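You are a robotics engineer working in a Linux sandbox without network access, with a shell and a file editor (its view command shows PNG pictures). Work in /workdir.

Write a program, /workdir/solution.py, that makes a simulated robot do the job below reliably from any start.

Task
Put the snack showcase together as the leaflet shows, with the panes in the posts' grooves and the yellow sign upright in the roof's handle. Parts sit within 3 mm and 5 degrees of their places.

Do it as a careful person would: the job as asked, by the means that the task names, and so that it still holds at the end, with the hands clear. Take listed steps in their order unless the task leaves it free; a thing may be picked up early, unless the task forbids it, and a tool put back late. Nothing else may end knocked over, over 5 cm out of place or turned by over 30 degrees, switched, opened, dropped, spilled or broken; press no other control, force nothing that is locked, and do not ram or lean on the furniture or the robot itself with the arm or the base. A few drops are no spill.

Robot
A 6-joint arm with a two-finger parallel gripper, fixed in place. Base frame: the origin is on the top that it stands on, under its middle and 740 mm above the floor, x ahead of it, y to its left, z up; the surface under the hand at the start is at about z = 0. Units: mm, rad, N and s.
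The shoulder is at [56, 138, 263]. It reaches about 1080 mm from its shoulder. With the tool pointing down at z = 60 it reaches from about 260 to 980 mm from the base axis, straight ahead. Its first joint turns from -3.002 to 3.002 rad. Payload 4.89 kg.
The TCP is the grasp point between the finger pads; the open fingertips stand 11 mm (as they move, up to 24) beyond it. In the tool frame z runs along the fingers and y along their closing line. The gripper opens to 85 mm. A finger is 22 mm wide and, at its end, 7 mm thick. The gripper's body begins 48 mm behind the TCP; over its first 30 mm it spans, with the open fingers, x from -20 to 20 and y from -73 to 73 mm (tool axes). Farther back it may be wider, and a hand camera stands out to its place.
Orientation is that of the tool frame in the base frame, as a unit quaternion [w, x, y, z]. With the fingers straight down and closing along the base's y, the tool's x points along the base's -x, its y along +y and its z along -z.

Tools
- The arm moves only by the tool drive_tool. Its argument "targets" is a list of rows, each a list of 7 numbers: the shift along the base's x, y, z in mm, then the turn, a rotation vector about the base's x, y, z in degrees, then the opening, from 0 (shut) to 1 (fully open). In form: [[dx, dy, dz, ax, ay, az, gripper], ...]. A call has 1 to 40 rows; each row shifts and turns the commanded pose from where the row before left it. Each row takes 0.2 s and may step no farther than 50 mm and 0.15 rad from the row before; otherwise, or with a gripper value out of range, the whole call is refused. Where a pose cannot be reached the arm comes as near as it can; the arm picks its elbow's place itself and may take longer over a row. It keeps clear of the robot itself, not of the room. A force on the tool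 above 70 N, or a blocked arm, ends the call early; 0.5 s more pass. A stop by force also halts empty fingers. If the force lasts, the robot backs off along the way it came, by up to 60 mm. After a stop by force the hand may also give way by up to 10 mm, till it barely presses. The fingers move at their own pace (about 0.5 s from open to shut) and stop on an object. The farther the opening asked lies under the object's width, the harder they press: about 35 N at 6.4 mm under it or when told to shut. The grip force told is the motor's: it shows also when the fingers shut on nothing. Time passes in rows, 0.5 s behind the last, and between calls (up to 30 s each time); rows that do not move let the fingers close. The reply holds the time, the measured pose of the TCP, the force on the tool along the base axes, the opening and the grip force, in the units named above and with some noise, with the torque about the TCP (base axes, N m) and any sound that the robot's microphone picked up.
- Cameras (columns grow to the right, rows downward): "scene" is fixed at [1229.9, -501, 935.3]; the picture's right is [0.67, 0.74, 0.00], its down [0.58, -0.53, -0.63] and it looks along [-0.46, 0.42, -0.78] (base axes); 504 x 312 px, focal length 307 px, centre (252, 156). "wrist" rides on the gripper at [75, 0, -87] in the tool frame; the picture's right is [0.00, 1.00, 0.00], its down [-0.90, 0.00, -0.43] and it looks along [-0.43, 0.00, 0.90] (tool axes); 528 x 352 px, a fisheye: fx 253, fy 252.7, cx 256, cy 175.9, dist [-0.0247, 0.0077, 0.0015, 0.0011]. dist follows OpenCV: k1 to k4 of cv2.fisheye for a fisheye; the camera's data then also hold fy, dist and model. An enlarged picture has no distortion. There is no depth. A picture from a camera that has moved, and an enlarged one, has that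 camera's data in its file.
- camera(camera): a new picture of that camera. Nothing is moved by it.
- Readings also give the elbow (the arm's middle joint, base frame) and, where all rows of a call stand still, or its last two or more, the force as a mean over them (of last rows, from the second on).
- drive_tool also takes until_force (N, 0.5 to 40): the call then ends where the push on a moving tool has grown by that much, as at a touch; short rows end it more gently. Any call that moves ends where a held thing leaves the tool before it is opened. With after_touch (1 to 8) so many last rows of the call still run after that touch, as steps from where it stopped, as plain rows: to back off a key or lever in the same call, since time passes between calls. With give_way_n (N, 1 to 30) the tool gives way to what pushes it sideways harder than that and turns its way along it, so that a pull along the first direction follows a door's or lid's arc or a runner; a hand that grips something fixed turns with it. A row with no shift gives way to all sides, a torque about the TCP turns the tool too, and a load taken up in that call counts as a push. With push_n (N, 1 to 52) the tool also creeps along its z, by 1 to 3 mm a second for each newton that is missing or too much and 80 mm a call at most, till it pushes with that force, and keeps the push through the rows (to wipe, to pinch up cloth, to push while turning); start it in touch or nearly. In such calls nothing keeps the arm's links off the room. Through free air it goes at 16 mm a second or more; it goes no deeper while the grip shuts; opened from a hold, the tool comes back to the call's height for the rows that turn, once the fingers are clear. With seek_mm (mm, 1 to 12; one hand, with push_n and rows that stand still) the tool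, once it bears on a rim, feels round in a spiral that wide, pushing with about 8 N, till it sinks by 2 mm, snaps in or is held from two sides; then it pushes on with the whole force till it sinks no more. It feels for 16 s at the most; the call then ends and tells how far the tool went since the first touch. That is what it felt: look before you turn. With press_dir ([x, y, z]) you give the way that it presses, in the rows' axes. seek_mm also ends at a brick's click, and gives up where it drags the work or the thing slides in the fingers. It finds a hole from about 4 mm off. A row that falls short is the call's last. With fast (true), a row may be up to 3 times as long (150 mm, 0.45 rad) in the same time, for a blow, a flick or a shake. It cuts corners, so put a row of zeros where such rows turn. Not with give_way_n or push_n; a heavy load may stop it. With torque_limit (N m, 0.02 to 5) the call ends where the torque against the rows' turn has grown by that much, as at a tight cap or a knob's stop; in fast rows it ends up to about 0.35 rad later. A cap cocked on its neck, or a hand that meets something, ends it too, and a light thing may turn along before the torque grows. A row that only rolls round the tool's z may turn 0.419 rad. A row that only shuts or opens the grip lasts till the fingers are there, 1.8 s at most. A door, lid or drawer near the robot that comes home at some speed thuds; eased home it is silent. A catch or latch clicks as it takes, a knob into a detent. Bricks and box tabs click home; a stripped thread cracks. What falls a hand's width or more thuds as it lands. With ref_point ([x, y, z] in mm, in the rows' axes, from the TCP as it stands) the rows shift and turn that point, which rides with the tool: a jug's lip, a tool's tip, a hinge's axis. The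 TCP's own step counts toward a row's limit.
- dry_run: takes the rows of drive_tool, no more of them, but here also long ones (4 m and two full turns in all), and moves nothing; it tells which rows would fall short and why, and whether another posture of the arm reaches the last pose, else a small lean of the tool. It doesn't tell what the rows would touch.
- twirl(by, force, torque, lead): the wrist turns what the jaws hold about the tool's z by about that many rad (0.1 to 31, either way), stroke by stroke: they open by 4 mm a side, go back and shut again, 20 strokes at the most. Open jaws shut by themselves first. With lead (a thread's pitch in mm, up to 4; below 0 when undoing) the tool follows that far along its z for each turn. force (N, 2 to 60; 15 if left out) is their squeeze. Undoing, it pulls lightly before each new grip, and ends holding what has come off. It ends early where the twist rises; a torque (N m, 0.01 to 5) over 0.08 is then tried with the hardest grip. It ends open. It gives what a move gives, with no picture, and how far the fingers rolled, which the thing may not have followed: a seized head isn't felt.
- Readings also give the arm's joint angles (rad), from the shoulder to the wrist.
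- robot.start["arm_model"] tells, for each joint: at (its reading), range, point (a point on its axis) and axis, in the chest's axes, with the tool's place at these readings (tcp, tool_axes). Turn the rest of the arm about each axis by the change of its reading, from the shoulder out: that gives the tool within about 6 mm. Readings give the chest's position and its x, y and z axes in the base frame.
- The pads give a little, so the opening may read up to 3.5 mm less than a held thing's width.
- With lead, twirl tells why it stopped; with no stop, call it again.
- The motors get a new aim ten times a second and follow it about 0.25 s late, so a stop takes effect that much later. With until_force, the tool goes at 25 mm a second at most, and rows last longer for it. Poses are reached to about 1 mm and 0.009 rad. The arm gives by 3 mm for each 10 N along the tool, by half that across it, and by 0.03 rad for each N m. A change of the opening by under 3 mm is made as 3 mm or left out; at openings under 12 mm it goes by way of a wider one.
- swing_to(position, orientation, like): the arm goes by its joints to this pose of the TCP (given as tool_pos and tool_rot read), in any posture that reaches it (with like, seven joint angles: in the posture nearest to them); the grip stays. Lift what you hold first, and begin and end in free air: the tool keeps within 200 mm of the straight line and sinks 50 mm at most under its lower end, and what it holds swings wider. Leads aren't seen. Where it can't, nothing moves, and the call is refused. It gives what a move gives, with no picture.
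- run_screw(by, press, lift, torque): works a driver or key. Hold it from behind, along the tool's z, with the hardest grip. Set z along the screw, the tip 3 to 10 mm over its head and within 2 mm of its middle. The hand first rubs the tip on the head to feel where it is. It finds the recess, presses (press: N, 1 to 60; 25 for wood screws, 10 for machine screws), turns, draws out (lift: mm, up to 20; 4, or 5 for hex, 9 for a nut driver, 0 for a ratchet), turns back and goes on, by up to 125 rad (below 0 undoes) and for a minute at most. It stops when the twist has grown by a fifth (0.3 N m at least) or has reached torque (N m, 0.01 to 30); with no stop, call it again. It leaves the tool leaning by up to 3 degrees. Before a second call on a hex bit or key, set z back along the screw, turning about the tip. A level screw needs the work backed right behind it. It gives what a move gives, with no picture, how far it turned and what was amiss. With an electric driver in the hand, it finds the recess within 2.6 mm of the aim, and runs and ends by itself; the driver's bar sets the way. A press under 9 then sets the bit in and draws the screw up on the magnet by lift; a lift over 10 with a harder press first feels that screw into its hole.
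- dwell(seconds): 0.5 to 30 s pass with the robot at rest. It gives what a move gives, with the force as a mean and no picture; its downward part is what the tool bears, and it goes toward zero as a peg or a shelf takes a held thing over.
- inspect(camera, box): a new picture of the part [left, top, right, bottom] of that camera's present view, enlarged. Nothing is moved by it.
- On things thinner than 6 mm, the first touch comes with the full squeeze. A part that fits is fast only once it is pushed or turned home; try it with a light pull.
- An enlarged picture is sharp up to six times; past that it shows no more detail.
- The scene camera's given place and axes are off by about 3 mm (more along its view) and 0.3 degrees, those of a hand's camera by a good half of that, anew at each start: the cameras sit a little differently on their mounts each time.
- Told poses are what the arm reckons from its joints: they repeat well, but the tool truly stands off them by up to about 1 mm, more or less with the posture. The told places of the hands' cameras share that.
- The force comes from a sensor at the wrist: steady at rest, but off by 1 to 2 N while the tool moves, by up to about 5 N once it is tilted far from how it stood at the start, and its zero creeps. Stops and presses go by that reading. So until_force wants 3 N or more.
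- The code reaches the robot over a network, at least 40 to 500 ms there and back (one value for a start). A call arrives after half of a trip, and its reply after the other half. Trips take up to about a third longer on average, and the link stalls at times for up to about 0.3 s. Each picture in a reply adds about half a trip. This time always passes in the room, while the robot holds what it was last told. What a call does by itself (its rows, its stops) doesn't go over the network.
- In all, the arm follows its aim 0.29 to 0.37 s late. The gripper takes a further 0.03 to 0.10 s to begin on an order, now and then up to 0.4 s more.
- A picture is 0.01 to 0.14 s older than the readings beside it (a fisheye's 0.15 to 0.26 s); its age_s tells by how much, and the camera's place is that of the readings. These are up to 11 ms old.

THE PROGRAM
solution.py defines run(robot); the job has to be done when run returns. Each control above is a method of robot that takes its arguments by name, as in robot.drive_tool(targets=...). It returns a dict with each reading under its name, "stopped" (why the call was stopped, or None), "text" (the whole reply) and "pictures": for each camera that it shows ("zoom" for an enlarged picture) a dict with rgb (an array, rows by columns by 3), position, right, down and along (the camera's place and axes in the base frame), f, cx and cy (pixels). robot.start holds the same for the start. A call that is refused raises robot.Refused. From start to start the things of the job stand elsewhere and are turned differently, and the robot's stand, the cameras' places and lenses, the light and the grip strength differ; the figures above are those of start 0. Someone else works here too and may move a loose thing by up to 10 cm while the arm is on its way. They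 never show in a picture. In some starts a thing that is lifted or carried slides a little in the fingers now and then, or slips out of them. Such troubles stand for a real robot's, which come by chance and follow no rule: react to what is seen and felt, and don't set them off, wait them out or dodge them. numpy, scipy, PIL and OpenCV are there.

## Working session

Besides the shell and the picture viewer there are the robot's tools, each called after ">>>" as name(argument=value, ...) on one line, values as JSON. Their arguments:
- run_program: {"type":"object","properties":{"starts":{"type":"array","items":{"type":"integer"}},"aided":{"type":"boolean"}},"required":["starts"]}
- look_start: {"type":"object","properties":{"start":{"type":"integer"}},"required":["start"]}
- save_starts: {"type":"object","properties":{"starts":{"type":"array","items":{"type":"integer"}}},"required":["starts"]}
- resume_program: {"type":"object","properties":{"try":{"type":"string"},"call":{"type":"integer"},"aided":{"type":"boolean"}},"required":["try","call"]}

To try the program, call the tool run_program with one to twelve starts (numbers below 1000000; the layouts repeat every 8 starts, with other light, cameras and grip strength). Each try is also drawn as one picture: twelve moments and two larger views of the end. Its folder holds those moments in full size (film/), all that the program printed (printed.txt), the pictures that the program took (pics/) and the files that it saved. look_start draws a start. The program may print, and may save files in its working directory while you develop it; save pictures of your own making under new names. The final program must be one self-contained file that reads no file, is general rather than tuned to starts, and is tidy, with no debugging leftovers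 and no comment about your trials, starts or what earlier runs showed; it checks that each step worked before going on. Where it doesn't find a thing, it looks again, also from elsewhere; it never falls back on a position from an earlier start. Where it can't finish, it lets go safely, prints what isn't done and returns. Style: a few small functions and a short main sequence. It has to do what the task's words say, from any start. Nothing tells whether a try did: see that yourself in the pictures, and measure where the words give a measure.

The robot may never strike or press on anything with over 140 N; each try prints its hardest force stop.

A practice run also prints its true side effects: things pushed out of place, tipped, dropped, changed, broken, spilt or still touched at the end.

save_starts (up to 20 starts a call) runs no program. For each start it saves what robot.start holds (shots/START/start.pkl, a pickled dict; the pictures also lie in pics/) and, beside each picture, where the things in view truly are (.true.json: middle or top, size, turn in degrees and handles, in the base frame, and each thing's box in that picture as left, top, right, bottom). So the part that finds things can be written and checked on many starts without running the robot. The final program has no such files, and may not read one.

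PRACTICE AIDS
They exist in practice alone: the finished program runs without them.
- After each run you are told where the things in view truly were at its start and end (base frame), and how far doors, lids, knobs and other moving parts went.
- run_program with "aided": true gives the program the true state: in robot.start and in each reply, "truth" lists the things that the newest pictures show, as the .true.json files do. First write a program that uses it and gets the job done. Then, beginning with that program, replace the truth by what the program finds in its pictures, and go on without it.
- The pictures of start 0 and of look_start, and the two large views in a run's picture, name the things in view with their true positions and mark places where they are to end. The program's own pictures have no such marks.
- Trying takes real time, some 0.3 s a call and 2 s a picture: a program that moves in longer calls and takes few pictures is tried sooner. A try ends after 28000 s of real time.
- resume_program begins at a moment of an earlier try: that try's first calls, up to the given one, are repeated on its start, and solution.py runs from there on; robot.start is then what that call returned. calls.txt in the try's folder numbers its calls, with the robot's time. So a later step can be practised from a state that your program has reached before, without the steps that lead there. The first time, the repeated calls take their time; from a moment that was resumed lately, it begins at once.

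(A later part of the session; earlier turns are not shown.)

```bash
cd /workdir && cat src/a_geom.py src/a_parts.py src/c_arm.py
```

```text
"""Builds the snack showcase in the leaflet's order: pan, trays, posts, panes, roof, sign.

Poses are 4x4 matrices in the robot's base frame (mm, degrees). A part's own frame lies in the
middle of its top, x along its length and z up.
"""
from contextlib import suppress
from dataclasses import dataclass, field
from itertools import product

import cv2
import numpy as np
from scipy.ndimage import gaussian_filter1d, map_coordinates, maximum_filter1d
from scipy.optimize import least_squares
from scipy.spatial.transform import Rotation


class Trouble(Exception):
    """A step did not work, and may be tried again."""


class Stuck(Exception):
    """The job cannot go on."""


# ---------------------------------------------------------------- poses

def frame(x=0.0, y=0.0, z=0.0, rx=0.0, ry=0.0, rz=0.0):
    pose = np.eye(4)
    pose[:3, :3] = Rotation.from_rotvec([rx, ry, rz], degrees=True).as_matrix()
    pose[:3, 3] = x, y, z
    return pose


inv = np.linalg.inv


def moved(pose, points):
    return np.asarray(points, float) @ pose[:3, :3].T + pose[:3, 3]


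def turn_of(pose):
    return Rotation.from_matrix(pose[:3, :3]).as_rotvec(degrees=True)


def numbers(pose):
    return np.r_[pose[:3, 3], turn_of(pose)]


def yaw_of(pose):
    return np.degrees(np.arctan2(-pose[0, 1], pose[1, 1]))


def tilt_of(pose):
    return np.degrees(np.arccos(np.clip(pose[2, 2], -1, 1)))


def apart(one, other):
    return np.linalg.norm(one[:3, 3] - other[:3, 3])


def raised(pose, height):
    return frame(z=height) @ pose


def hand(x=0.0, y=0.0, z=0.0, yaw=0.0, lean=0.0):
    """The tool pointing down, its camera on the -x side; a lean swings the fingers toward +x."""
    return frame(x, y, z, rz=yaw) @ frame(ry=180.0 - lean)


def outline(length, width, x=0.0, y=0.0, z=0.0, corner=0.0):
    """The four sides of a level rectangle, and the middles of its corners if these are rounded."""
    a, b = length / 2, width / 2
    sides = [[(-a + corner, s * b, 0), (a - corner, s * b, 0)] for s in (-1, 1)]
    sides += [[(s * a, -b + corner, 0), (s * a, b - corner, 0)] for s in (-1, 1)]
    sides += [[(s * (a - 0.55 * corner), t * (b - 0.05 * corner), 0), (s * (a - 0.05 * corner), t * (b - 0.55 * corner), 0)]
              for s in (-1, 1) for t in (-1, 1) if corner]
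    return np.array(sides) + (x, y, z)


# ---------------------------------------------------------------- the robot and the parts

CAMERA = frame(75, 0, -86.7, ry=-25.47) @ frame(rz=90)
FULL_GAP = 85.3
FOLDED, STRETCHED = 160.0, 806.0         # the least and the greatest span from shoulder to wrist
ELBOW_ROOM = 190.0                       # how far the elbow may swing out toward the wall on the left
PLATE_FRONT, PLATE_SIDE = 150.0, -215.0  # the robot's own foot plate overhangs the table up to here
PLATE_TOP = 100.0
LEAFLET_END = 620.0                      # the leaflet stands on the left, between the robot and this x


@dataclass(eq=False)
class Part:
    name: str
    size: tuple
    rests: float                # the height of its own frame where it waits
    edges: np.ndarray           # seen from above
    close_edges: np.ndarray = None    # seen once the hand is at it, if they are others
    spacing: float = 4.0        # of the points at which the edges are checked from close by
    colour: str = ""
    lookout: int = 0            # where the search for it begins
    turns: tuple = (0, 180)     # about its z, after which it is the same
    grasps: tuple = ()          # poses of the tool in the part's frame
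    gap: float = FULL_GAP       # the opening with which the fingers come and go
    sinks: float = 0.0          # how far it goes down past the first edge that it can meet
    play: float = 28.0          # how much higher than reckoned it may be felt to stand on its seat

    def __post_init__(self):
        self.close_edges = self.edges if self.close_edges is None else self.close_edges
        self.corners = np.vstack([outline(*self.size[:2], z=z)[:2] for z in (0, -self.size[2])]).reshape(-1, 3)

    def same_poses(self, pose):
        return [pose @ frame(rz=turn) for turn in self.turns]


def upright(xs, ys, top, bottom):
    return np.array([[(x, y, top), (x, y, bottom)] for x in xs for y in ys], float)


def pane(name, length):
    return Part(name, (length, 4, 127), 133, outline(length, 4)[:2],
                grasps=(hand(z=-15, lean=15), hand(-30, z=-5, lean=22), hand(z=-10, yaw=180, lean=-38)),
                gap=16, sinks=130)


SOCKETS = [(x, y) for y in (-80, 80) for x in (130, -130)]
FINGERS = np.array([edge for y in (-42.6, 42.6) for edge in (
    [(-11, y, -24), (-11, y, 6)], [(-8, y, 10.4), (8, y, 10.4)], [(11, y * 1.02, 10.4), (11, y * 1.16, 10.4)])])
HAND = np.vstack([outline(40, 146, z=-48), outline(30, 50, 80, z=-65), outline(80, 80, z=-120), outline(90, 90, z=-200)])

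BASE = Part("base", (293.7, 193.7, 52), 52,
            np.vstack([outline(293.7, 193.7), outline(196.4, 96.8)] + [outline(20.9, 20.9, *at) for at in SOCKETS]),
            colour="steel", lookout=1)
BLOCK = Part("post block", (230, 44, 24), 24, outline(230, 44), colour="wood", lookout=1)
RACK = Part("pane rack", (140, 170, 26), 26,
            np.vstack([outline(140, 170)] + [outline(140, 4.8, y=y)[:2] for y in range(-66, 67, 33)]),
            colour="wood", lookout=2)
PAN = Part("water pan", (190, 90, 28), 28, outline(190, 90, z=-6, corner=8),
           colour="steel", grasps=(hand(5, 0, 4, lean=-20), hand(5, 0, 4, lean=-30)), gap=30, sinks=30)
TRAY_RIM = outline(71, 129, z=-0.8, corner=8)
TRAY = Part("tray", (72, 130, 20), 20, TRAY_RIM, np.vstack([TRAY_RIM, outline(70.4, 110, z=-17.9)[2:3]]),
            colour="steel", lookout=2, gap=20, sinks=5, play=1.9,
            grasps=tuple(hand(0, y, z, lean=lean) for y in (-63.5, 63.5) for z, lean in ((11, 0), (13.5, 20))))
POST = Part("post", (20, 20, 160), 164,
            np.vstack([outline(8, 8), upright([-10], (-10, 10), -40, -160), outline(20, 20, z=-160)[2:3]]
                      + [outline(6, 6, x, y) for x in (-7, 7) for y in (-7, 7)]),
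            spacing=1.5, turns=(0, 90, -90, 180), gap=40, sinks=30,
            grasps=(hand(z=-22), hand(-18, z=-15, lean=50), hand(18.5, z=-15, lean=-55)))
LYING_POST = Part("post", (157.5, 20, 20), 20, np.vstack([outline(157.5, 20), outline(95, 5)[:2]]), turns=(0,), gap=40,
                  grasps=tuple(hand(x, 0, 8, yaw) for x in (0, -20, 20, -40, 40, -60, 60) for yaw in (0, 180)))
POST_IN_LYING = frame(78.75, 0, -10, ry=90)
SHORT_PANE, LONG_PANE = PANES = pane("short pane", 150), pane("long pane", 250)
SIGN = Part("sign", (130, 3, 60), 66, np.vstack([outline(130, 3), upright((-65, 65), [-1.5], 0, -40)]),
            np.vstack([outline(130, 3), upright([-65], (-1.5, 1.5), 0, -60), outline(130, 3, z=-60)[2:3]]),
            spacing=0.25, turns=(0,),
            grasps=(hand(-10, z=-8), hand(z=-3, lean=20), hand(z=-8, yaw=180), hand(z=-6, yaw=180, lean=-35)),
            gap=16, sinks=14, play=12)
ROOF = Part("roof", (292, 192, 13), 13, np.vstack([outline(292, 192), outline(70, 22, z=24)]),
            colour="red", grasps=(hand(4, 0, 29, lean=-20),), gap=46, sinks=8, play=2.5)
SHEETS = (*PANES, SIGN)
HOLDERS = {POST: BLOCK, SHORT_PANE: RACK, LONG_PANE: RACK, SIGN: RACK}
SPOTS = {POST: [frame(x, 0, 140) for x in (90, 30, -30, -90)], SIGN: [frame(0, -66, 40)],
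         SHORT_PANE: [frame(0, y, 107) for y in (-33, 0)], LONG_PANE: [frame(0, y, 107) for y in (33, 66)]}
TRAY_TOPS = 72.0

# Each part with its place in the base's frame.
PLAN = [(PAN, frame(z=-2)),
        *[(TRAY, frame(x, 0, 20)) for x in (0, -79, 79)],
        *[(POST, frame(x, y, 130)) for x, y in SOCKETS],
        *[(SHORT_PANE, frame(x, 0, 127, rz=90)) for x in (-130, 130)],
        *[(LONG_PANE, frame(0, y, 127)) for y in (80, -80)],
        (ROOF, frame(z=133)),
        (SIGN, frame(z=206))]


# ---------------------------------------------------------------- the arm

def posture(tool):
    """The arm's swivel, its elbow's y and its stretch from shoulder to wrist for a pose of the tool."""
    wrist = moved(tool, (0, 0, -242)) - (60, 0, 263)
    swivel = np.degrees(np.arctan2(wrist[1], wrist[0]) - np.arcsin(min(134 / np.hypot(*wrist[:2]), 1)))
    link = np.cross(tool[:3, 2], frame(rz=swivel)[:3, 1])
    x, _, z = moved(frame(rz=-swivel), wrist - 100 * link / np.linalg.norm(link))
    stretch = np.hypot(x, z)
    pitch = np.arctan2(x, z) - np.arccos(min((425 ** 2 + stretch ** 2 - 392 ** 2) / (850 * stretch), 1))
    return swivel, moved(frame(rz=swivel), (425 * min(np.sin(pitch), 0), 138, 0))[1], stretch


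def reachable(tool):
    swivel, elbow, stretch = posture(tool)
    return FOLDED < stretch < STRETCHED and elbow < ELBOW_ROOM and abs(heading(tool) - swivel) < 172


def in_reach(tool):
    """The pose itself, or the nearest one that neither overstretches the arm nor swings its elbow to the wall."""
    outward = tool[:2, 3] / np.linalg.norm(tool[:2, 3])
    while posture(tool)[2] > STRETCHED:
        tool = frame(*-outward) @ tool
    while posture(tool)[1] > ELBOW_ROOM:
        tool = frame(*outward) @ tool
    return tool


def heading(tool):
    """The tool's yaw, counted the way round that the wrist can turn."""
    swivel = posture(tool)[0]
    return swivel + (yaw_of(tool) - swivel + 180) % 360 - 180


def path(start, end, step):
    """Poses from start to end, about a step apart, gently begun and ended."""
    yaws = heading(start), heading(end)
    tilts = [turn_of(frame(rz=-yaw) @ pose @ inv(hand())) for yaw, pose in zip(yaws, (start, end))]
    angle = np.hypot(yaws[1] - yaws[0], np.linalg.norm(tilts[1] - tilts[0]))
    count = int(np.ceil(1.15 * max(apart(start, end) / step, angle / min(7.5, step / 4)) - 1e-3))
    for k in np.arange(1, count + 1) / count:
        share = 0.7 * k + 0.3 * k * k * (3 - 2 * k)
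        place, yaw, tilt = (a + (b - a) * share for a, b in ((start[:3, 3], end[:3, 3]), yaws, tilts))
        yield in_reach(frame(*place, rz=yaw) @ frame(0, 0, 0, *tilt) @ hand())


class Arm:
    """Moves the tool to absolute poses and takes calibrated pictures."""

    def __init__(self, robot):
        self.robot, self.opening = robot, 1.0
        self.held, self.hold = None, None    # the part in the fingers and its pose in the tool's frame
        self.loose = False                   # whether that pose is only rough
        self.left_at = None                  # where the tool was when a part last left it
        self.skyline = 182.0                 # the top of the tallest thing that the hand passes over
        self.leftmost = 110.0                # how near the leaflet and the wall the hand may go to look
        self.mount = np.eye(4)
        self.read(robot.start)

    def read(self, reply):
        w, x, y, z = reply["tool_rot"]
        self.tool = frame(*reply["tool_pos"], *Rotation.from_quat([x, y, z, w]).as_rotvec(degrees=True))
        self.force, self.moment = np.array(reply["ft_force"]), np.array(reply["moment"])
        self.gap, self.stopped = reply["finger_gap"], reply["stopped"]

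    def drive(self, rows, **options):
        try:
            self.read(self.robot.drive_tool(targets=[[*map(float, row), self.opening] for row in rows], **options))
        except self.robot.Refused as refusal:
            raise Trouble(f"the move was refused ({refusal})")
        if self.held and self.gap < 1:
            self.held, self.left_at = None, self.tool
            raise Trouble("it slipped out of the fingers")

    def follow(self, poses, step, rest=0, **options):
        """Moves by way of each pose; tells whether the tool got to the last."""
        way = [self.tool]
        for pose in poses:
            for stop in path(way[-1], pose, step):
                way += [stop] if apart(way[-1], stop) < 49 else path(way[-1], stop, 20)
        way += [way[-1]] * rest
        for first in range(0, len(way) - 1, 40):
            piece = way[first:first + 41]
            self.drive([[*(b[:3, 3] - a[:3, 3]), *turn_of(b @ inv(a))] for a, b in zip(piece, piece[1:])], **options)
            if self.stopped or apart(self.tool, piece[-1]) > 6:
                note("   short", numbers(self.tool)[:3], numbers(piece[-1])[:3]) if not self.stopped else 0
                return False
        return True

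    def go(self, *poses, step=45.0, **options):
        """Through free air, by way of each pose."""
        goal = in_reach(poses[-1])
        if not self.follow(poses, step, **options) and not self.stopped and apart(self.tool, goal) < 40:
            self.follow([goal], step, **options)
        if self.stopped or apart(self.tool, goal) > 20:
            raise Trouble(f"the arm did not get there ({self.stopped or 'out of reach'})")

    def feel(self, *poses, force=5.0, step=4.0):
        """Slowly by way of each pose; tells whether the tool touched something first."""
        return not self.follow(poses, step, until_force=force)

    def settle(self, pose, points=((0, 0, 0),)):
        """Brings these points of the tool exactly to their places; a short run-up frees sticking joints."""
        for within in np.linspace(0.35, 0.9, 8):
            errors = np.abs(moved(pose, points) - moved(self.tool, points)).max(0)
            if np.all(errors < (within, within, 1.5)):
                return
            self.follow([frame(z=6, rz=0.2) @ pose, pose], 16, rest=1, until_force=12)
            if self.stopped:
                raise Trouble("it met something on the way down")

    def grip(self, gap):
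        self.opening = float(gap / FULL_GAP)
        self.drive([[0] * 6] * 2)

    def weigh(self):
        self.read(self.robot.dwell(seconds=0.5))
        return -self.force[2]

    def seek(self):
        """Feels round for the opening that the held part has missed."""
        self.drive([[0] * 6] * 2, push_n=9, seek_mm=4, press_dir=[0, 0, -1])

    def look(self, edges=None, margin=20):
        """A picture from the hand, enlarged round these edges if any are given."""
        if edges is None:
            picture = self.robot.camera(camera="wrist")["pictures"]["wrist"]
        else:
            whole = View(self.robot.start["pictures"]["wrist"], self.mount, self.gap, self.tool)
            points = dots(edges, 5)[0]
            seen = whole.shows(points)
            if not seen.any():
                raise Trouble("it is out of view")
            pixels, limit = whole.project(points[seen]), np.array(whole.image.shape[1::-1]) - 1
            low = np.clip(pixels.min(0) - margin, 0, limit - 60)
            high = np.clip(pixels.max(0) + margin, low + 40, limit)
            picture = self.robot.inspect(camera="wrist", box=[int(value) for value in (*low, *high)])["pictures"]["zoom"]
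        view = View(picture, self.mount, self.gap)
        self.tool = view.tool
        return view


def bulk(arm):
    """Points on the hand and its load, in the tool's frame."""
    load = [moved(arm.hold, outline(*arm.held.size[:2], z=-arm.held.size[2]))] if arm.held else []
    return dots(np.vstack([HAND, outline(22, 22, z=24), *load]), 15)[0]


def overhead(arm, tool, skyline):
    """The pose, raised if need be till the hand and its load are above the skyline."""
    return raised(tool, max(skyline + 15 - moved(tool, bulk(arm))[:, 2].min(), 0))


def travel(arm, tool, skyline=None):
    """Up, across above the skyline, and gently down to the pose."""
    if np.linalg.norm(tool[:2, 3] - arm.tool[:2, 3]) > 25 or abs(heading(tool) - heading(arm.tool)) > 15:
        arm.go(*[overhead(arm, pose, skyline or arm.skyline) for pose in (arm.tool, tool)], step=35 if arm.held else 45)
    arm.go(tool, step=20, rest=2, until_force=15)
```

```bash
cd /workdir && cat src/f_job.py
```

```text
# ---------------------------------------------------------------- picking up

def obstacles(site):
    """Boxes round the leaflet, the wall and the tall things on the table."""
    boxes = [(frame(y=site.leaflet), (0, 0, 0), (LEAFLET_END, 300, 270)),
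             (frame(y=site.arm.leftmost), (0, 160, 0), (1500, 300, 2000))]
    boxes += [box_of(part, site.base @ place) for part, place in [(BASE, frame()), *site.built]]
    boxes += [box_of(holder, site.seen[holder], 4) for holder in (BLOCK, RACK)]
    return boxes + [box_of(part, site.seen[HOLDERS[part]] @ spot, np.array((8, 6, 1)))
                    for part, spots in site.stock.items() for spot in spots]


def clearance(site, points):
    """The least distance of the points from the table and the things on it."""
    gaps = [points[:, 2].min()]
    for pose, low, high in obstacles(site):
        local = moved(inv(pose), points)
        gaps.append(np.linalg.norm(local - local.clip(low, high), axis=1).min())
    return min(gaps)


def merit(site, tool):
    """How good a pose is for the hand: within reach, clear of things, upright and facing ahead."""
    room = clearance(site, moved(tool, dots(HAND, 15)[0]))
    if room < 12 or not (reachable(tool) and reachable(tool @ frame(z=-32))):
        return -np.inf
    return min(room, 40) - 0.4 * (180 - tilt_of(tool)) - 0.2 * abs(yaw_of(tool) - 15)


def grasps(part, pose):
    """The usual ways to take a part: a preference, the part's pose as counted for it, the grasp and the opening."""
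    for same, (rank, grasp) in product(part.same_poses(pose), enumerate(part.grasps)):
        yield -9 * rank, same, grasp, part.gap


def pinches(site, part, pose):
    """More ways for a pane that has fallen: off its middle and, if it lies low, at a slant that it follows when lifted."""
    end, steep = part.size[0] / 2 - 10, abs(pose[2, 1]) < 0.6
    holds = [(0, 0), (0, 15), (0, 40), (0, -20), (end / 2, 0), (-end / 2, 0), (-end / 2, 40), (end, 0), (end, 40)]
    holds += [(-end, lean) for lean in (0, 30, 60, 80)]
    slants = [(0, 0)] if steep else [(0, 0), (0, -4), (0, 4), (-22, 0), (22, 0), (-45, 0), (45, 0)]
    for flip, same, (x, lean), (slant, aside) in product((0, 180), part.same_poses(pose), holds, slants):
        grasp, gap = hand(x, z=-5 - 0.07 * abs(lean), lean=lean), part.gap + 0.36 * abs(slant)
        tool = same @ frame(z=-part.size[2] * (flip > 0), rx=flip) @ grasp @ frame(0, aside, 13, rx=slant) @ frame(z=-13)
        tips = moved(tool, outline(22, gap + 14, z=9)).reshape(-1, 3)
        room = clearance(site, tips)
        if room > 0 or steep and tips[:, 2].min() > SIGN.rests:
            yield 4 * min(room, 8) - abs(slant) - abs(aside) - 0.1 * abs(x), tool @ inv(grasp), grasp, gap


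def best_way(site, ways):
    """The best of these ways to take a part; None if the hand has room for none."""
    def worth(way):
        tool = way[1] @ way[2]
        return way[0] + merit(site, tool) - 15 * sum(apart(tool, other) < 10 for other in site.blocked)

    best = max(ways, key=worth, default=None)
    return best[1:] if best and np.isfinite(worth(best)) else None


def clear_way(site, tray):
    """The shift over bare table that brings a tray within reach."""
    travel(site.arm, LOOKOUTS[2])
    clutter = colour_maps(site.arm.look(), 10)["thing"]
    cells = moved(inv(tray), np.stack([MAP_X, MAP_Y, 0 * MAP_X], -1))
    clutter[np.all(np.abs(cells[..., :2]) < (50, 80), -1)] = 0
    rim = moved(tray, dots(outline(90, 160), 10)[0]) - (MAP_X[0, 0], MAP_Y[0, 0], 0)

    def cost(shift):
        columns, rows, _ = ((rim + np.linspace(0, 1, 8)[:, None, None] * shift) / CELL).T
        return map_coordinates(clutter, [rows, columns], order=0, cval=1).sum() + 0.05 * np.linalg.norm(shift)

    shifts = [np.array((x, y, 0)) for x in range(-240, -30, 15) for y in range(-90, 91, 15)]
    for shift in sorted(shifts, key=cost):
        if merit(site, frame(*(shift + (40, 0, 0))) @ tray @ TRAY.grasps[1]) > 0:
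            return shift
    raise Trouble("a tray is out of reach")


def pull_nearer(site, tray):
    """Hooks the shut fingers into a far tray and slides it over the table."""
    arm, shift = site.arm, clear_way(site, tray)
    outward = np.degrees(np.arctan2(tray[1, 3], tray[0, 3]))
    facing = np.clip(np.degrees(np.arctan2(-shift[1], -shift[0])), outward + 12, outward + 30)
    pull = shift / np.linalg.norm(shift)
    hooks = [(inset, frame(*(tray[:3, 3] + inset * pull - (0, 0, 13))) @ hand(yaw=facing - 180, lean=lean)
              @ frame(11, 0, -24)) for lean, inset in ((-40, 10), (-40, 18), (-46, 18))]
    inset, hook = min(hooks, key=lambda pair: max(posture(raised(pair[1], 25))[2], STRETCHED))
    arm.grip(0)
    travel(arm, raised(hook, 30))
    if not arm.feel(hook):
        arm.feel(frame(*(shift + (24 - inset) * pull)) @ hook, force=8, step=5)
    arm.go(frame(*(-8 * pull)) @ arm.tool, frame(*(-8 * pull + (0, 0, 50))) @ arm.tool, step=15)
    arm.grip(FULL_GAP)
    site.seen.pop(TRAY, None)


def draw_over_rack(site, part, pose):
    """Presses on a pane that lies flat on the rack and slides it till its near end stands out."""
    arm, rack = site.arm, site.seen[RACK]
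    x, y, z = moved(inv(rack) @ pose, (0, 0, -part.size[2] / 2))
    tools = [rack @ frame(50, np.clip(y, -40, 40), 4, ry=-lean) @ hand(z=24, yaw=yaw)
             for lean in (0, 15, 30) for yaw in (0, 90, -90)]
    tool = max(tools, key=lambda tool: merit(site, tool))
    if abs(pose[2, 1]) < 0.9 or abs(z) > 12 or x < -35 or merit(site, tool) == -np.inf:
        raise Trouble("the hand cannot get at it")
    arm.grip(0)
    travel(arm, raised(tool, 30))
    arm.feel(raised(tool, -3))
    note("press", numbers(inv(rack) @ arm.tool), arm.force)
    arm.follow([frame(*-min(x + 45, 110) * rack[:3, 0]) @ arm.tool], 5, push_n=5, press_dir=[0, 0, -1])
    note("drawn", numbers(inv(rack) @ arm.tool), arm.force)
    arm.go(raised(arm.tool, 40), step=15)
    arm.grip(FULL_GAP)


def take(site, part, pose):
    """Grips the part or, where the hand cannot get at it, brings it nearer first."""
    arm = site.arm
    if pose[0, 3] < LEAFLET_END:    # the leaflet stands behind whatever lies there, and leans away from it
        site.leaflet = max(site.leaflet, moved(pose, part.corners)[:, 1].max() + 45)
    arm.loose = part in PANES and (site.origin is not None or len(site.blocked) > 0)
    way = best_way(site, pinches(site, part, pose) if arm.loose else grasps(part, pose))
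    if way is not None:
        pick_up(site, part, *way)
    elif part is TRAY and pose[2, 3] == TRAY.rests:
        pull_nearer(site, pose)
    elif part is POST and tilt_of(pose) > 45:
        take(site, LYING_POST, pose @ inv(POST_IN_LYING))
    elif arm.loose:
        draw_over_rack(site, part, pose)
    else:
        raise Trouble("the hand cannot get at it")


def shut(arm, gap, alone):
    """Shuts the fingers; while they stay wider than `alone` they hold a neighbour too, and take a shallower hold."""
    for _ in range(8):
        arm.grip(0)
        if 1 < arm.gap < alone:
            return
        if arm.gap <= 1:
            break
        note("double", arm.gap)
        arm.grip(gap)
        arm.go(arm.tool @ frame(z=-5), rest=1)
    raise Trouble("the fingers did not get hold of it")


def pick_up(site, part, pose, grasp, gap):
    """Shuts the fingers on the part, after a last look at it, and lifts it."""
    arm, tool = site.arm, pose @ grasp
    note("grasp", part.name, numbers(pose), numbers(grasp), gap)
    above = tool @ frame(z=min(grasp[2, 3], 0) - 30)
    arm.grip(gap)
    travel(arm, raised(above, 4))
    if part not in SHEETS and tilt_of(pose) < 45:
        if measure(arm, part.close_edges, pose, (2, 2, 0, 0, 0, 1), spacing=part.spacing)[1] < 0.5:
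            raise Trouble("it is no longer where it was")
    arm.settle(above)
    tare = arm.weigh() if arm.loose else None
    if arm.feel(tool, force=8, step=5) and not (arm.loose and apart(arm.tool, tool) < 22):
        site.blocked.append(tool)
        raise Trouble("the fingers met something")
    shut(arm, gap, alone=6 if part in PANES and gap == part.gap else FULL_GAP)
    note("grab", part.name, arm.gap, arm.force, numbers(inv(tool) @ arm.tool))
    miss = inv(arm.tool) @ tool
    arm.held, arm.hold = part, frame(miss[0, 3], 0, miss[2, 3], ry=turn_of(miss)[1]) @ inv(grasp)
    if site.origin is None and part in HOLDERS:
        del site.stock[part][0]
    site.origin, arm.left_at = pose, None
    site.seen.pop(part, None)
    if part is TRAY and site.bare is None:
        site.bare = pose
    lift(site)
    if arm.loose and arm.weigh() > tare + 4:
        arm.feel(tool)
        arm.held = None
        site.blocked.append(tool)
        raise Trouble("the rack comes up with it")


def way_out(site):
    """Poses on the table that lead the held part out from under the robot's foot plate, if it is there."""
    part, pose = site.arm.held, site.arm.tool @ site.arm.hold
    x, y, z = moved(pose, part.corners).T
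    if x.min() > PLATE_FRONT + 15 or y.max() < PLATE_SIDE - 15 or z.min() > PLATE_TOP:
        return []
    pose = raised(pose, -z.min())
    if part is not ROOF:
        return [pose, frame(PLATE_FRONT + 20 - x.min()) @ pose]
    # The roof is too long to rise between the plate and the posts, so it is turned across.
    radius = np.hypot(*ROOF.size[:2]) / 2
    x = moved(site.base, BASE.corners)[:, 0].min() - radius - 12
    y = -np.sqrt(max((PLATE_FRONT + radius) ** 2 - x ** 2, 0))
    return [pose, frame(x, y, ROOF.rests, rz=yaw_of(pose)), frame(x, y, ROOF.rests, rz=-90),
            frame(PLATE_FRONT + 40 + ROOF.size[1] / 2, y, ROOF.rests, rz=-90)]


def lift(site, height=30):
    """Lifts the held part, first bringing it out to where it can rise."""
    arm, way = site.arm, way_out(site)
    if way:
        site.origin, height = way[-1], 90
        arm.go(*[raised(pose, 20) @ inv(arm.hold) for pose in way], step=16)
    arm.go(raised(arm.tool, height), step=16)


# ---------------------------------------------------------------- putting in

def carry(site, tool):
    """Carries the load to the pose; a dish goes low if nothing tall stands by the way."""
    arm = site.arm
    start, end = (overhead(arm, pose, TRAY_TOPS) for pose in (arm.tool, tool))
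    swept = np.vstack([moved(pose, bulk(arm)) for pose in (start, *path(start, end, 30))])
    note("carry", clearance(site, swept))
    travel(arm, tool, TRAY_TOPS if arm.held in (PAN, TRAY) and clearance(site, swept) > 12 else None)


def check_hold(arm):
    """Measures anew how the part sits in the fingers, in case it has slid."""
    part = arm.held
    edges = moved(arm.hold, part.close_edges)
    view, best, shift = arm.look(moved(arm.tool, edges), 30), 0.64, np.eye(4)
    for slide, spans in ((0, (2, 0, 0, 0, 1, 0)), (9, (6, 0, 12, 0, 2, 0)), (16, (12, 0, 22, 0, 10, 0))):
        pose, support = fit([view], edges, arm.tool @ frame(z=slide), spans, (0, 0.3, 0.3, 0.7, 0, 0.5),
                            spacing=part.spacing)
        note("hold", part.name, numbers(inv(arm.tool) @ pose), support)
        if support - 0.008 * slide > best:    # a long slide needs better backing
            best, shift = support - 0.008 * slide, inv(arm.tool) @ pose
        if best > 0.8:
            break
    arm.hold = shift @ arm.hold


def height_over(arm, target):
    return (arm.tool @ arm.hold)[2, 3] - target[2, 3]


def grip_anew(site):
    """Stands the held pane on bare table, which squares it in the fingers, and takes it again by its middle."""
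    arm, part = site.arm, site.arm.held
    foot = dots(outline(part.size[0] + 20, 20, z=-100), 15)[0]

    def worth(spot):
        hands = min(merit(site, spot @ inv(arm.hold)), merit(site, spot @ part.grasps[0]))
        return hands + 5 * clearance(site, moved(spot, foot))

    spot = max((frame(site.bare[0, 3] + ahead, site.bare[1, 3], part.size[2], rz=yaw)
                for ahead in (0, 50, 100) for yaw in (0, 45, -45, 90)), key=worth)
    tool = spot @ inv(arm.hold)
    travel(arm, raised(tool, 75), arm.skyline + 50)    # a pane that has turned in the fingers hangs low
    arm.feel(raised(tool, -6), force=12)
    note("square", numbers(inv(tool) @ arm.tool), arm.force, arm.moment, numbers(spot))
    arm.grip(14)
    arm.feel(tool, spot @ part.grasps[0], force=8)
    arm.grip(0)
    arm.hold, site.origin = inv(part.grasps[0]), spot
    note("regrip", numbers(inv(spot) @ arm.tool @ arm.hold), arm.force, arm.gap)


def thread_pane(arm, target, doubt):
    """Leads the pane's far corner sideways into its groove, then rocks the near corner down into the other."""
    half = arm.held.size[0] / 2
    corner = frame(half, 0, -127)

    def tool(out, depth, rock):
        return target @ frame(half + out, 0, 3 - depth, ry=np.degrees(rock / half / 2)) @ inv(arm.hold @ corner)

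    inside, out = -12 - doubt, 2.5 + doubt
    arm.settle(tool(inside, -12, 38), moved(arm.hold, arm.held.corners[4:]))
    if arm.feel(tool(inside, 8, 38), tool(inside + 4, 8, 34)) or arm.feel(tool(out - 2.5, 8, 34), force=4, step=1):
        out = (inv(target) @ arm.tool @ arm.hold @ corner)[0, 3] - half - 1
        note("side touch", out, arm.force)
    if arm.feel(tool(out, 8, 14), tool(out, 12, 0), tool(out - 2.5, 35, 0)):
        note("rock touch", numbers(inv(target) @ arm.tool @ arm.hold))
        raise Trouble("it has missed a groove")


def lower(site, place, misses):
    """Brings the held part down into its place, and makes sure that it stands on the seat."""
    arm, part = site.arm, site.arm.held
    doubtful = part in PANES and (misses or arm.loose)
    if doubtful:
        grip_anew(site)
    place = max(part.same_poses(place), key=lambda same: merit(site, site.base @ same @ inv(arm.hold)))
    carry(site, raised(site.base @ place @ inv(arm.hold), part.sinks + 32))
    if part is not SIGN and (misses % 3 == 2 if part is ROOF else not base_stayed(site)):
        site.base = find(site, BASE)
        note("rebase", numbers(site.base))
        carry(site, raised(site.base @ place @ inv(arm.hold), part.sinks + 32))
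    target = site.base @ place
    if part in PANES:
        thread_pane(arm, target, 18 if doubtful else 0)
    else:
        check_hold(arm)
        arm.settle(raised(target @ inv(arm.hold), part.sinks + 8), moved(arm.hold, part.corners[4:]))
    allowed = part.play + 9 * (misses > 1 and part in (TRAY, ROOF))    # these lie safely even when set down too high
    touched = arm.feel(raised(arm.tool, -7 - height_over(arm, target)))
    note("lower", part.name, touched, numbers(inv(target) @ arm.tool @ arm.hold), arm.force, arm.moment)
    if misses and height_over(arm, target) > allowed and part not in (TRAY, *PANES):
        arm.seek()
        touched = arm.feel(raised(arm.tool, -7 - height_over(arm, target)))
        note("seek", part.name, touched, numbers(inv(target) @ arm.tool @ arm.hold), arm.force, arm.moment)
    if not touched or height_over(arm, target) > allowed:
        raise Trouble("it does not go home")


def let_go(arm, part):
    """Opens the fingers just enough, and draws them off."""
    arm.held = None
    arm.grip(part.gap)
    arm.go(arm.tool @ frame(z=-55), step=15)
    arm.grip(FULL_GAP if part is not POST else part.gap)


def set_down(site, pose):
    """Sets the held part down at this pose."""
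    arm = site.arm
    tool = pose @ inv(arm.hold)
    travel(arm, raised(tool, 50))
    arm.feel(raised(tool, -7))
    arm.left_at = arm.tool
    let_go(arm, arm.held)


def lay_out(site):
    """Lays the held post on bare table, turned so that the hand can stand it up."""
    def worth(lying):
        return max(merit(site, same @ POST.grasps[1]) for same in POST.same_poses(lying @ POST_IN_LYING))

    set_down(site, max((frame(*site.bare[:2, 3], LYING_POST.rests, rz=yaw) for yaw in range(0, 360, 30)), key=worth))


def is_home(part, pose, target):
    middle = frame(z=-part.size[2] / 2)
    errors = [np.abs(numbers(inv(same @ middle) @ pose @ middle)) for same in part.same_poses(target)]
    return any(np.all(error < (2.5, 2.8, min(part.play, 3.6), 5, 5, 4)) for error in errors)


def whereabouts(site, part, target):
    """Where a part is: still waiting, at its place, back in its holder or astray. None if it is not to be found."""
    if site.origin is None:
        try:
            return locate(site, part)
        except Trouble:
            return hunt(site, part)
    in_holder = part in (POST, SIGN) and abs(site.origin[2, 3] - part.rests) < 3
    for guess in [target, back_in_holder(site, part)][:1 + in_holder]:
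        pose = see(site, part, guess)
        if pose is not None:
            return pose
    centres = [target, site.arm.left_at] if part is TRAY else [site.arm.left_at, target]
    return hunt(site, part, *[centre for centre in centres if centre is not None], site.origin)


def advance(site, part, place, misses):
    """Does the next stage of one part's way to its place; tells whether it is seen there."""
    arm = site.arm
    if arm.held is LYING_POST:
        lay_out(site)
    elif arm.held:
        lower(site, place, misses)
        let_go(arm, part)
        arm.skyline = max(arm.skyline, (site.base @ place)[2, 3] + 27 * (part is ROOF))
    else:
        # A falling part can push the base, and the roof hides it once it is in the fingers.
        if arm.left_at is not None or part is ROOF and site.origin is None:
            follow_base(site)
        pose = whereabouts(site, part, site.base @ place)
        if pose is None:
            raise (Stuck if misses >= 2 else Trouble)(f"no {part.name} is to be seen")
        if is_home(part, pose, site.base @ place):
            return True
        take(site, part, pose)
    return False


def install(site, part, place):
    """Gets one part into its place, trying again after each mishap."""
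    arm, misses = site.arm, 0
    site.origin, arm.left_at, site.blocked = None, None, []
    for _ in range(16):
        try:
            if advance(site, part, place, misses):
                return
            misses = 0
        except Trouble as trouble:
            print(f"{part.name}: {trouble}")
            debug_trouble(site, part, trouble)
            misses += 1
            back_off(site, part, place)
        if misses > 6:
            break
    raise Stuck(f"the {part.name} does not go in")


def back_off(site, part, place):
    arm = site.arm
    try:
        if arm.held:
            lift(site, max(part.sinks + 32 - height_over(arm, site.base @ place), 0))
        else:
            let_go(arm, part)
    except Trouble as trouble:
        print(f"{part.name}: {trouble}")


def get_bearings(site):
    """Calibrates the camera and finds the base and the two holders."""
    arm = site.arm
    for _ in range(3):
        try:
            arm.go(raised(arm.tool, 60))
            site.base = site.seen[BASE] = calibrate_wrist(arm, find(site, BASE))
            arm.leftmost, site.leaflet = site.base[1, 3] + (280, 300)
            note("mount", numbers(site.arm.mount))
            note("base", numbers(site.base))
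            find(site, BLOCK)
            find(site, RACK)
            return
        except Trouble as trouble:
            print(trouble)
    raise Stuck("the work place is not as expected")


def stand_clear(site):
    """Puts down what is still in the fingers and takes the hand away."""
    arm = site.arm
    try:
        if arm.held:
            set_down(site, site.origin)
        travel(arm, LOOKOUTS[1])
    except Trouble as trouble:
        print(trouble)


def run(robot):
    site = Site(Arm(robot))
    try:
        get_bearings(site)
        for part, place in debug_plan(site):
            install(site, part, place)
            site.built.append((part, place))
        print("the showcase is together")
    except Stuck as reason:
        print(f"{reason}; not done:", ", ".join(part.name for part, _ in PLAN[len(site.built):]))
    stand_clear(site)
```

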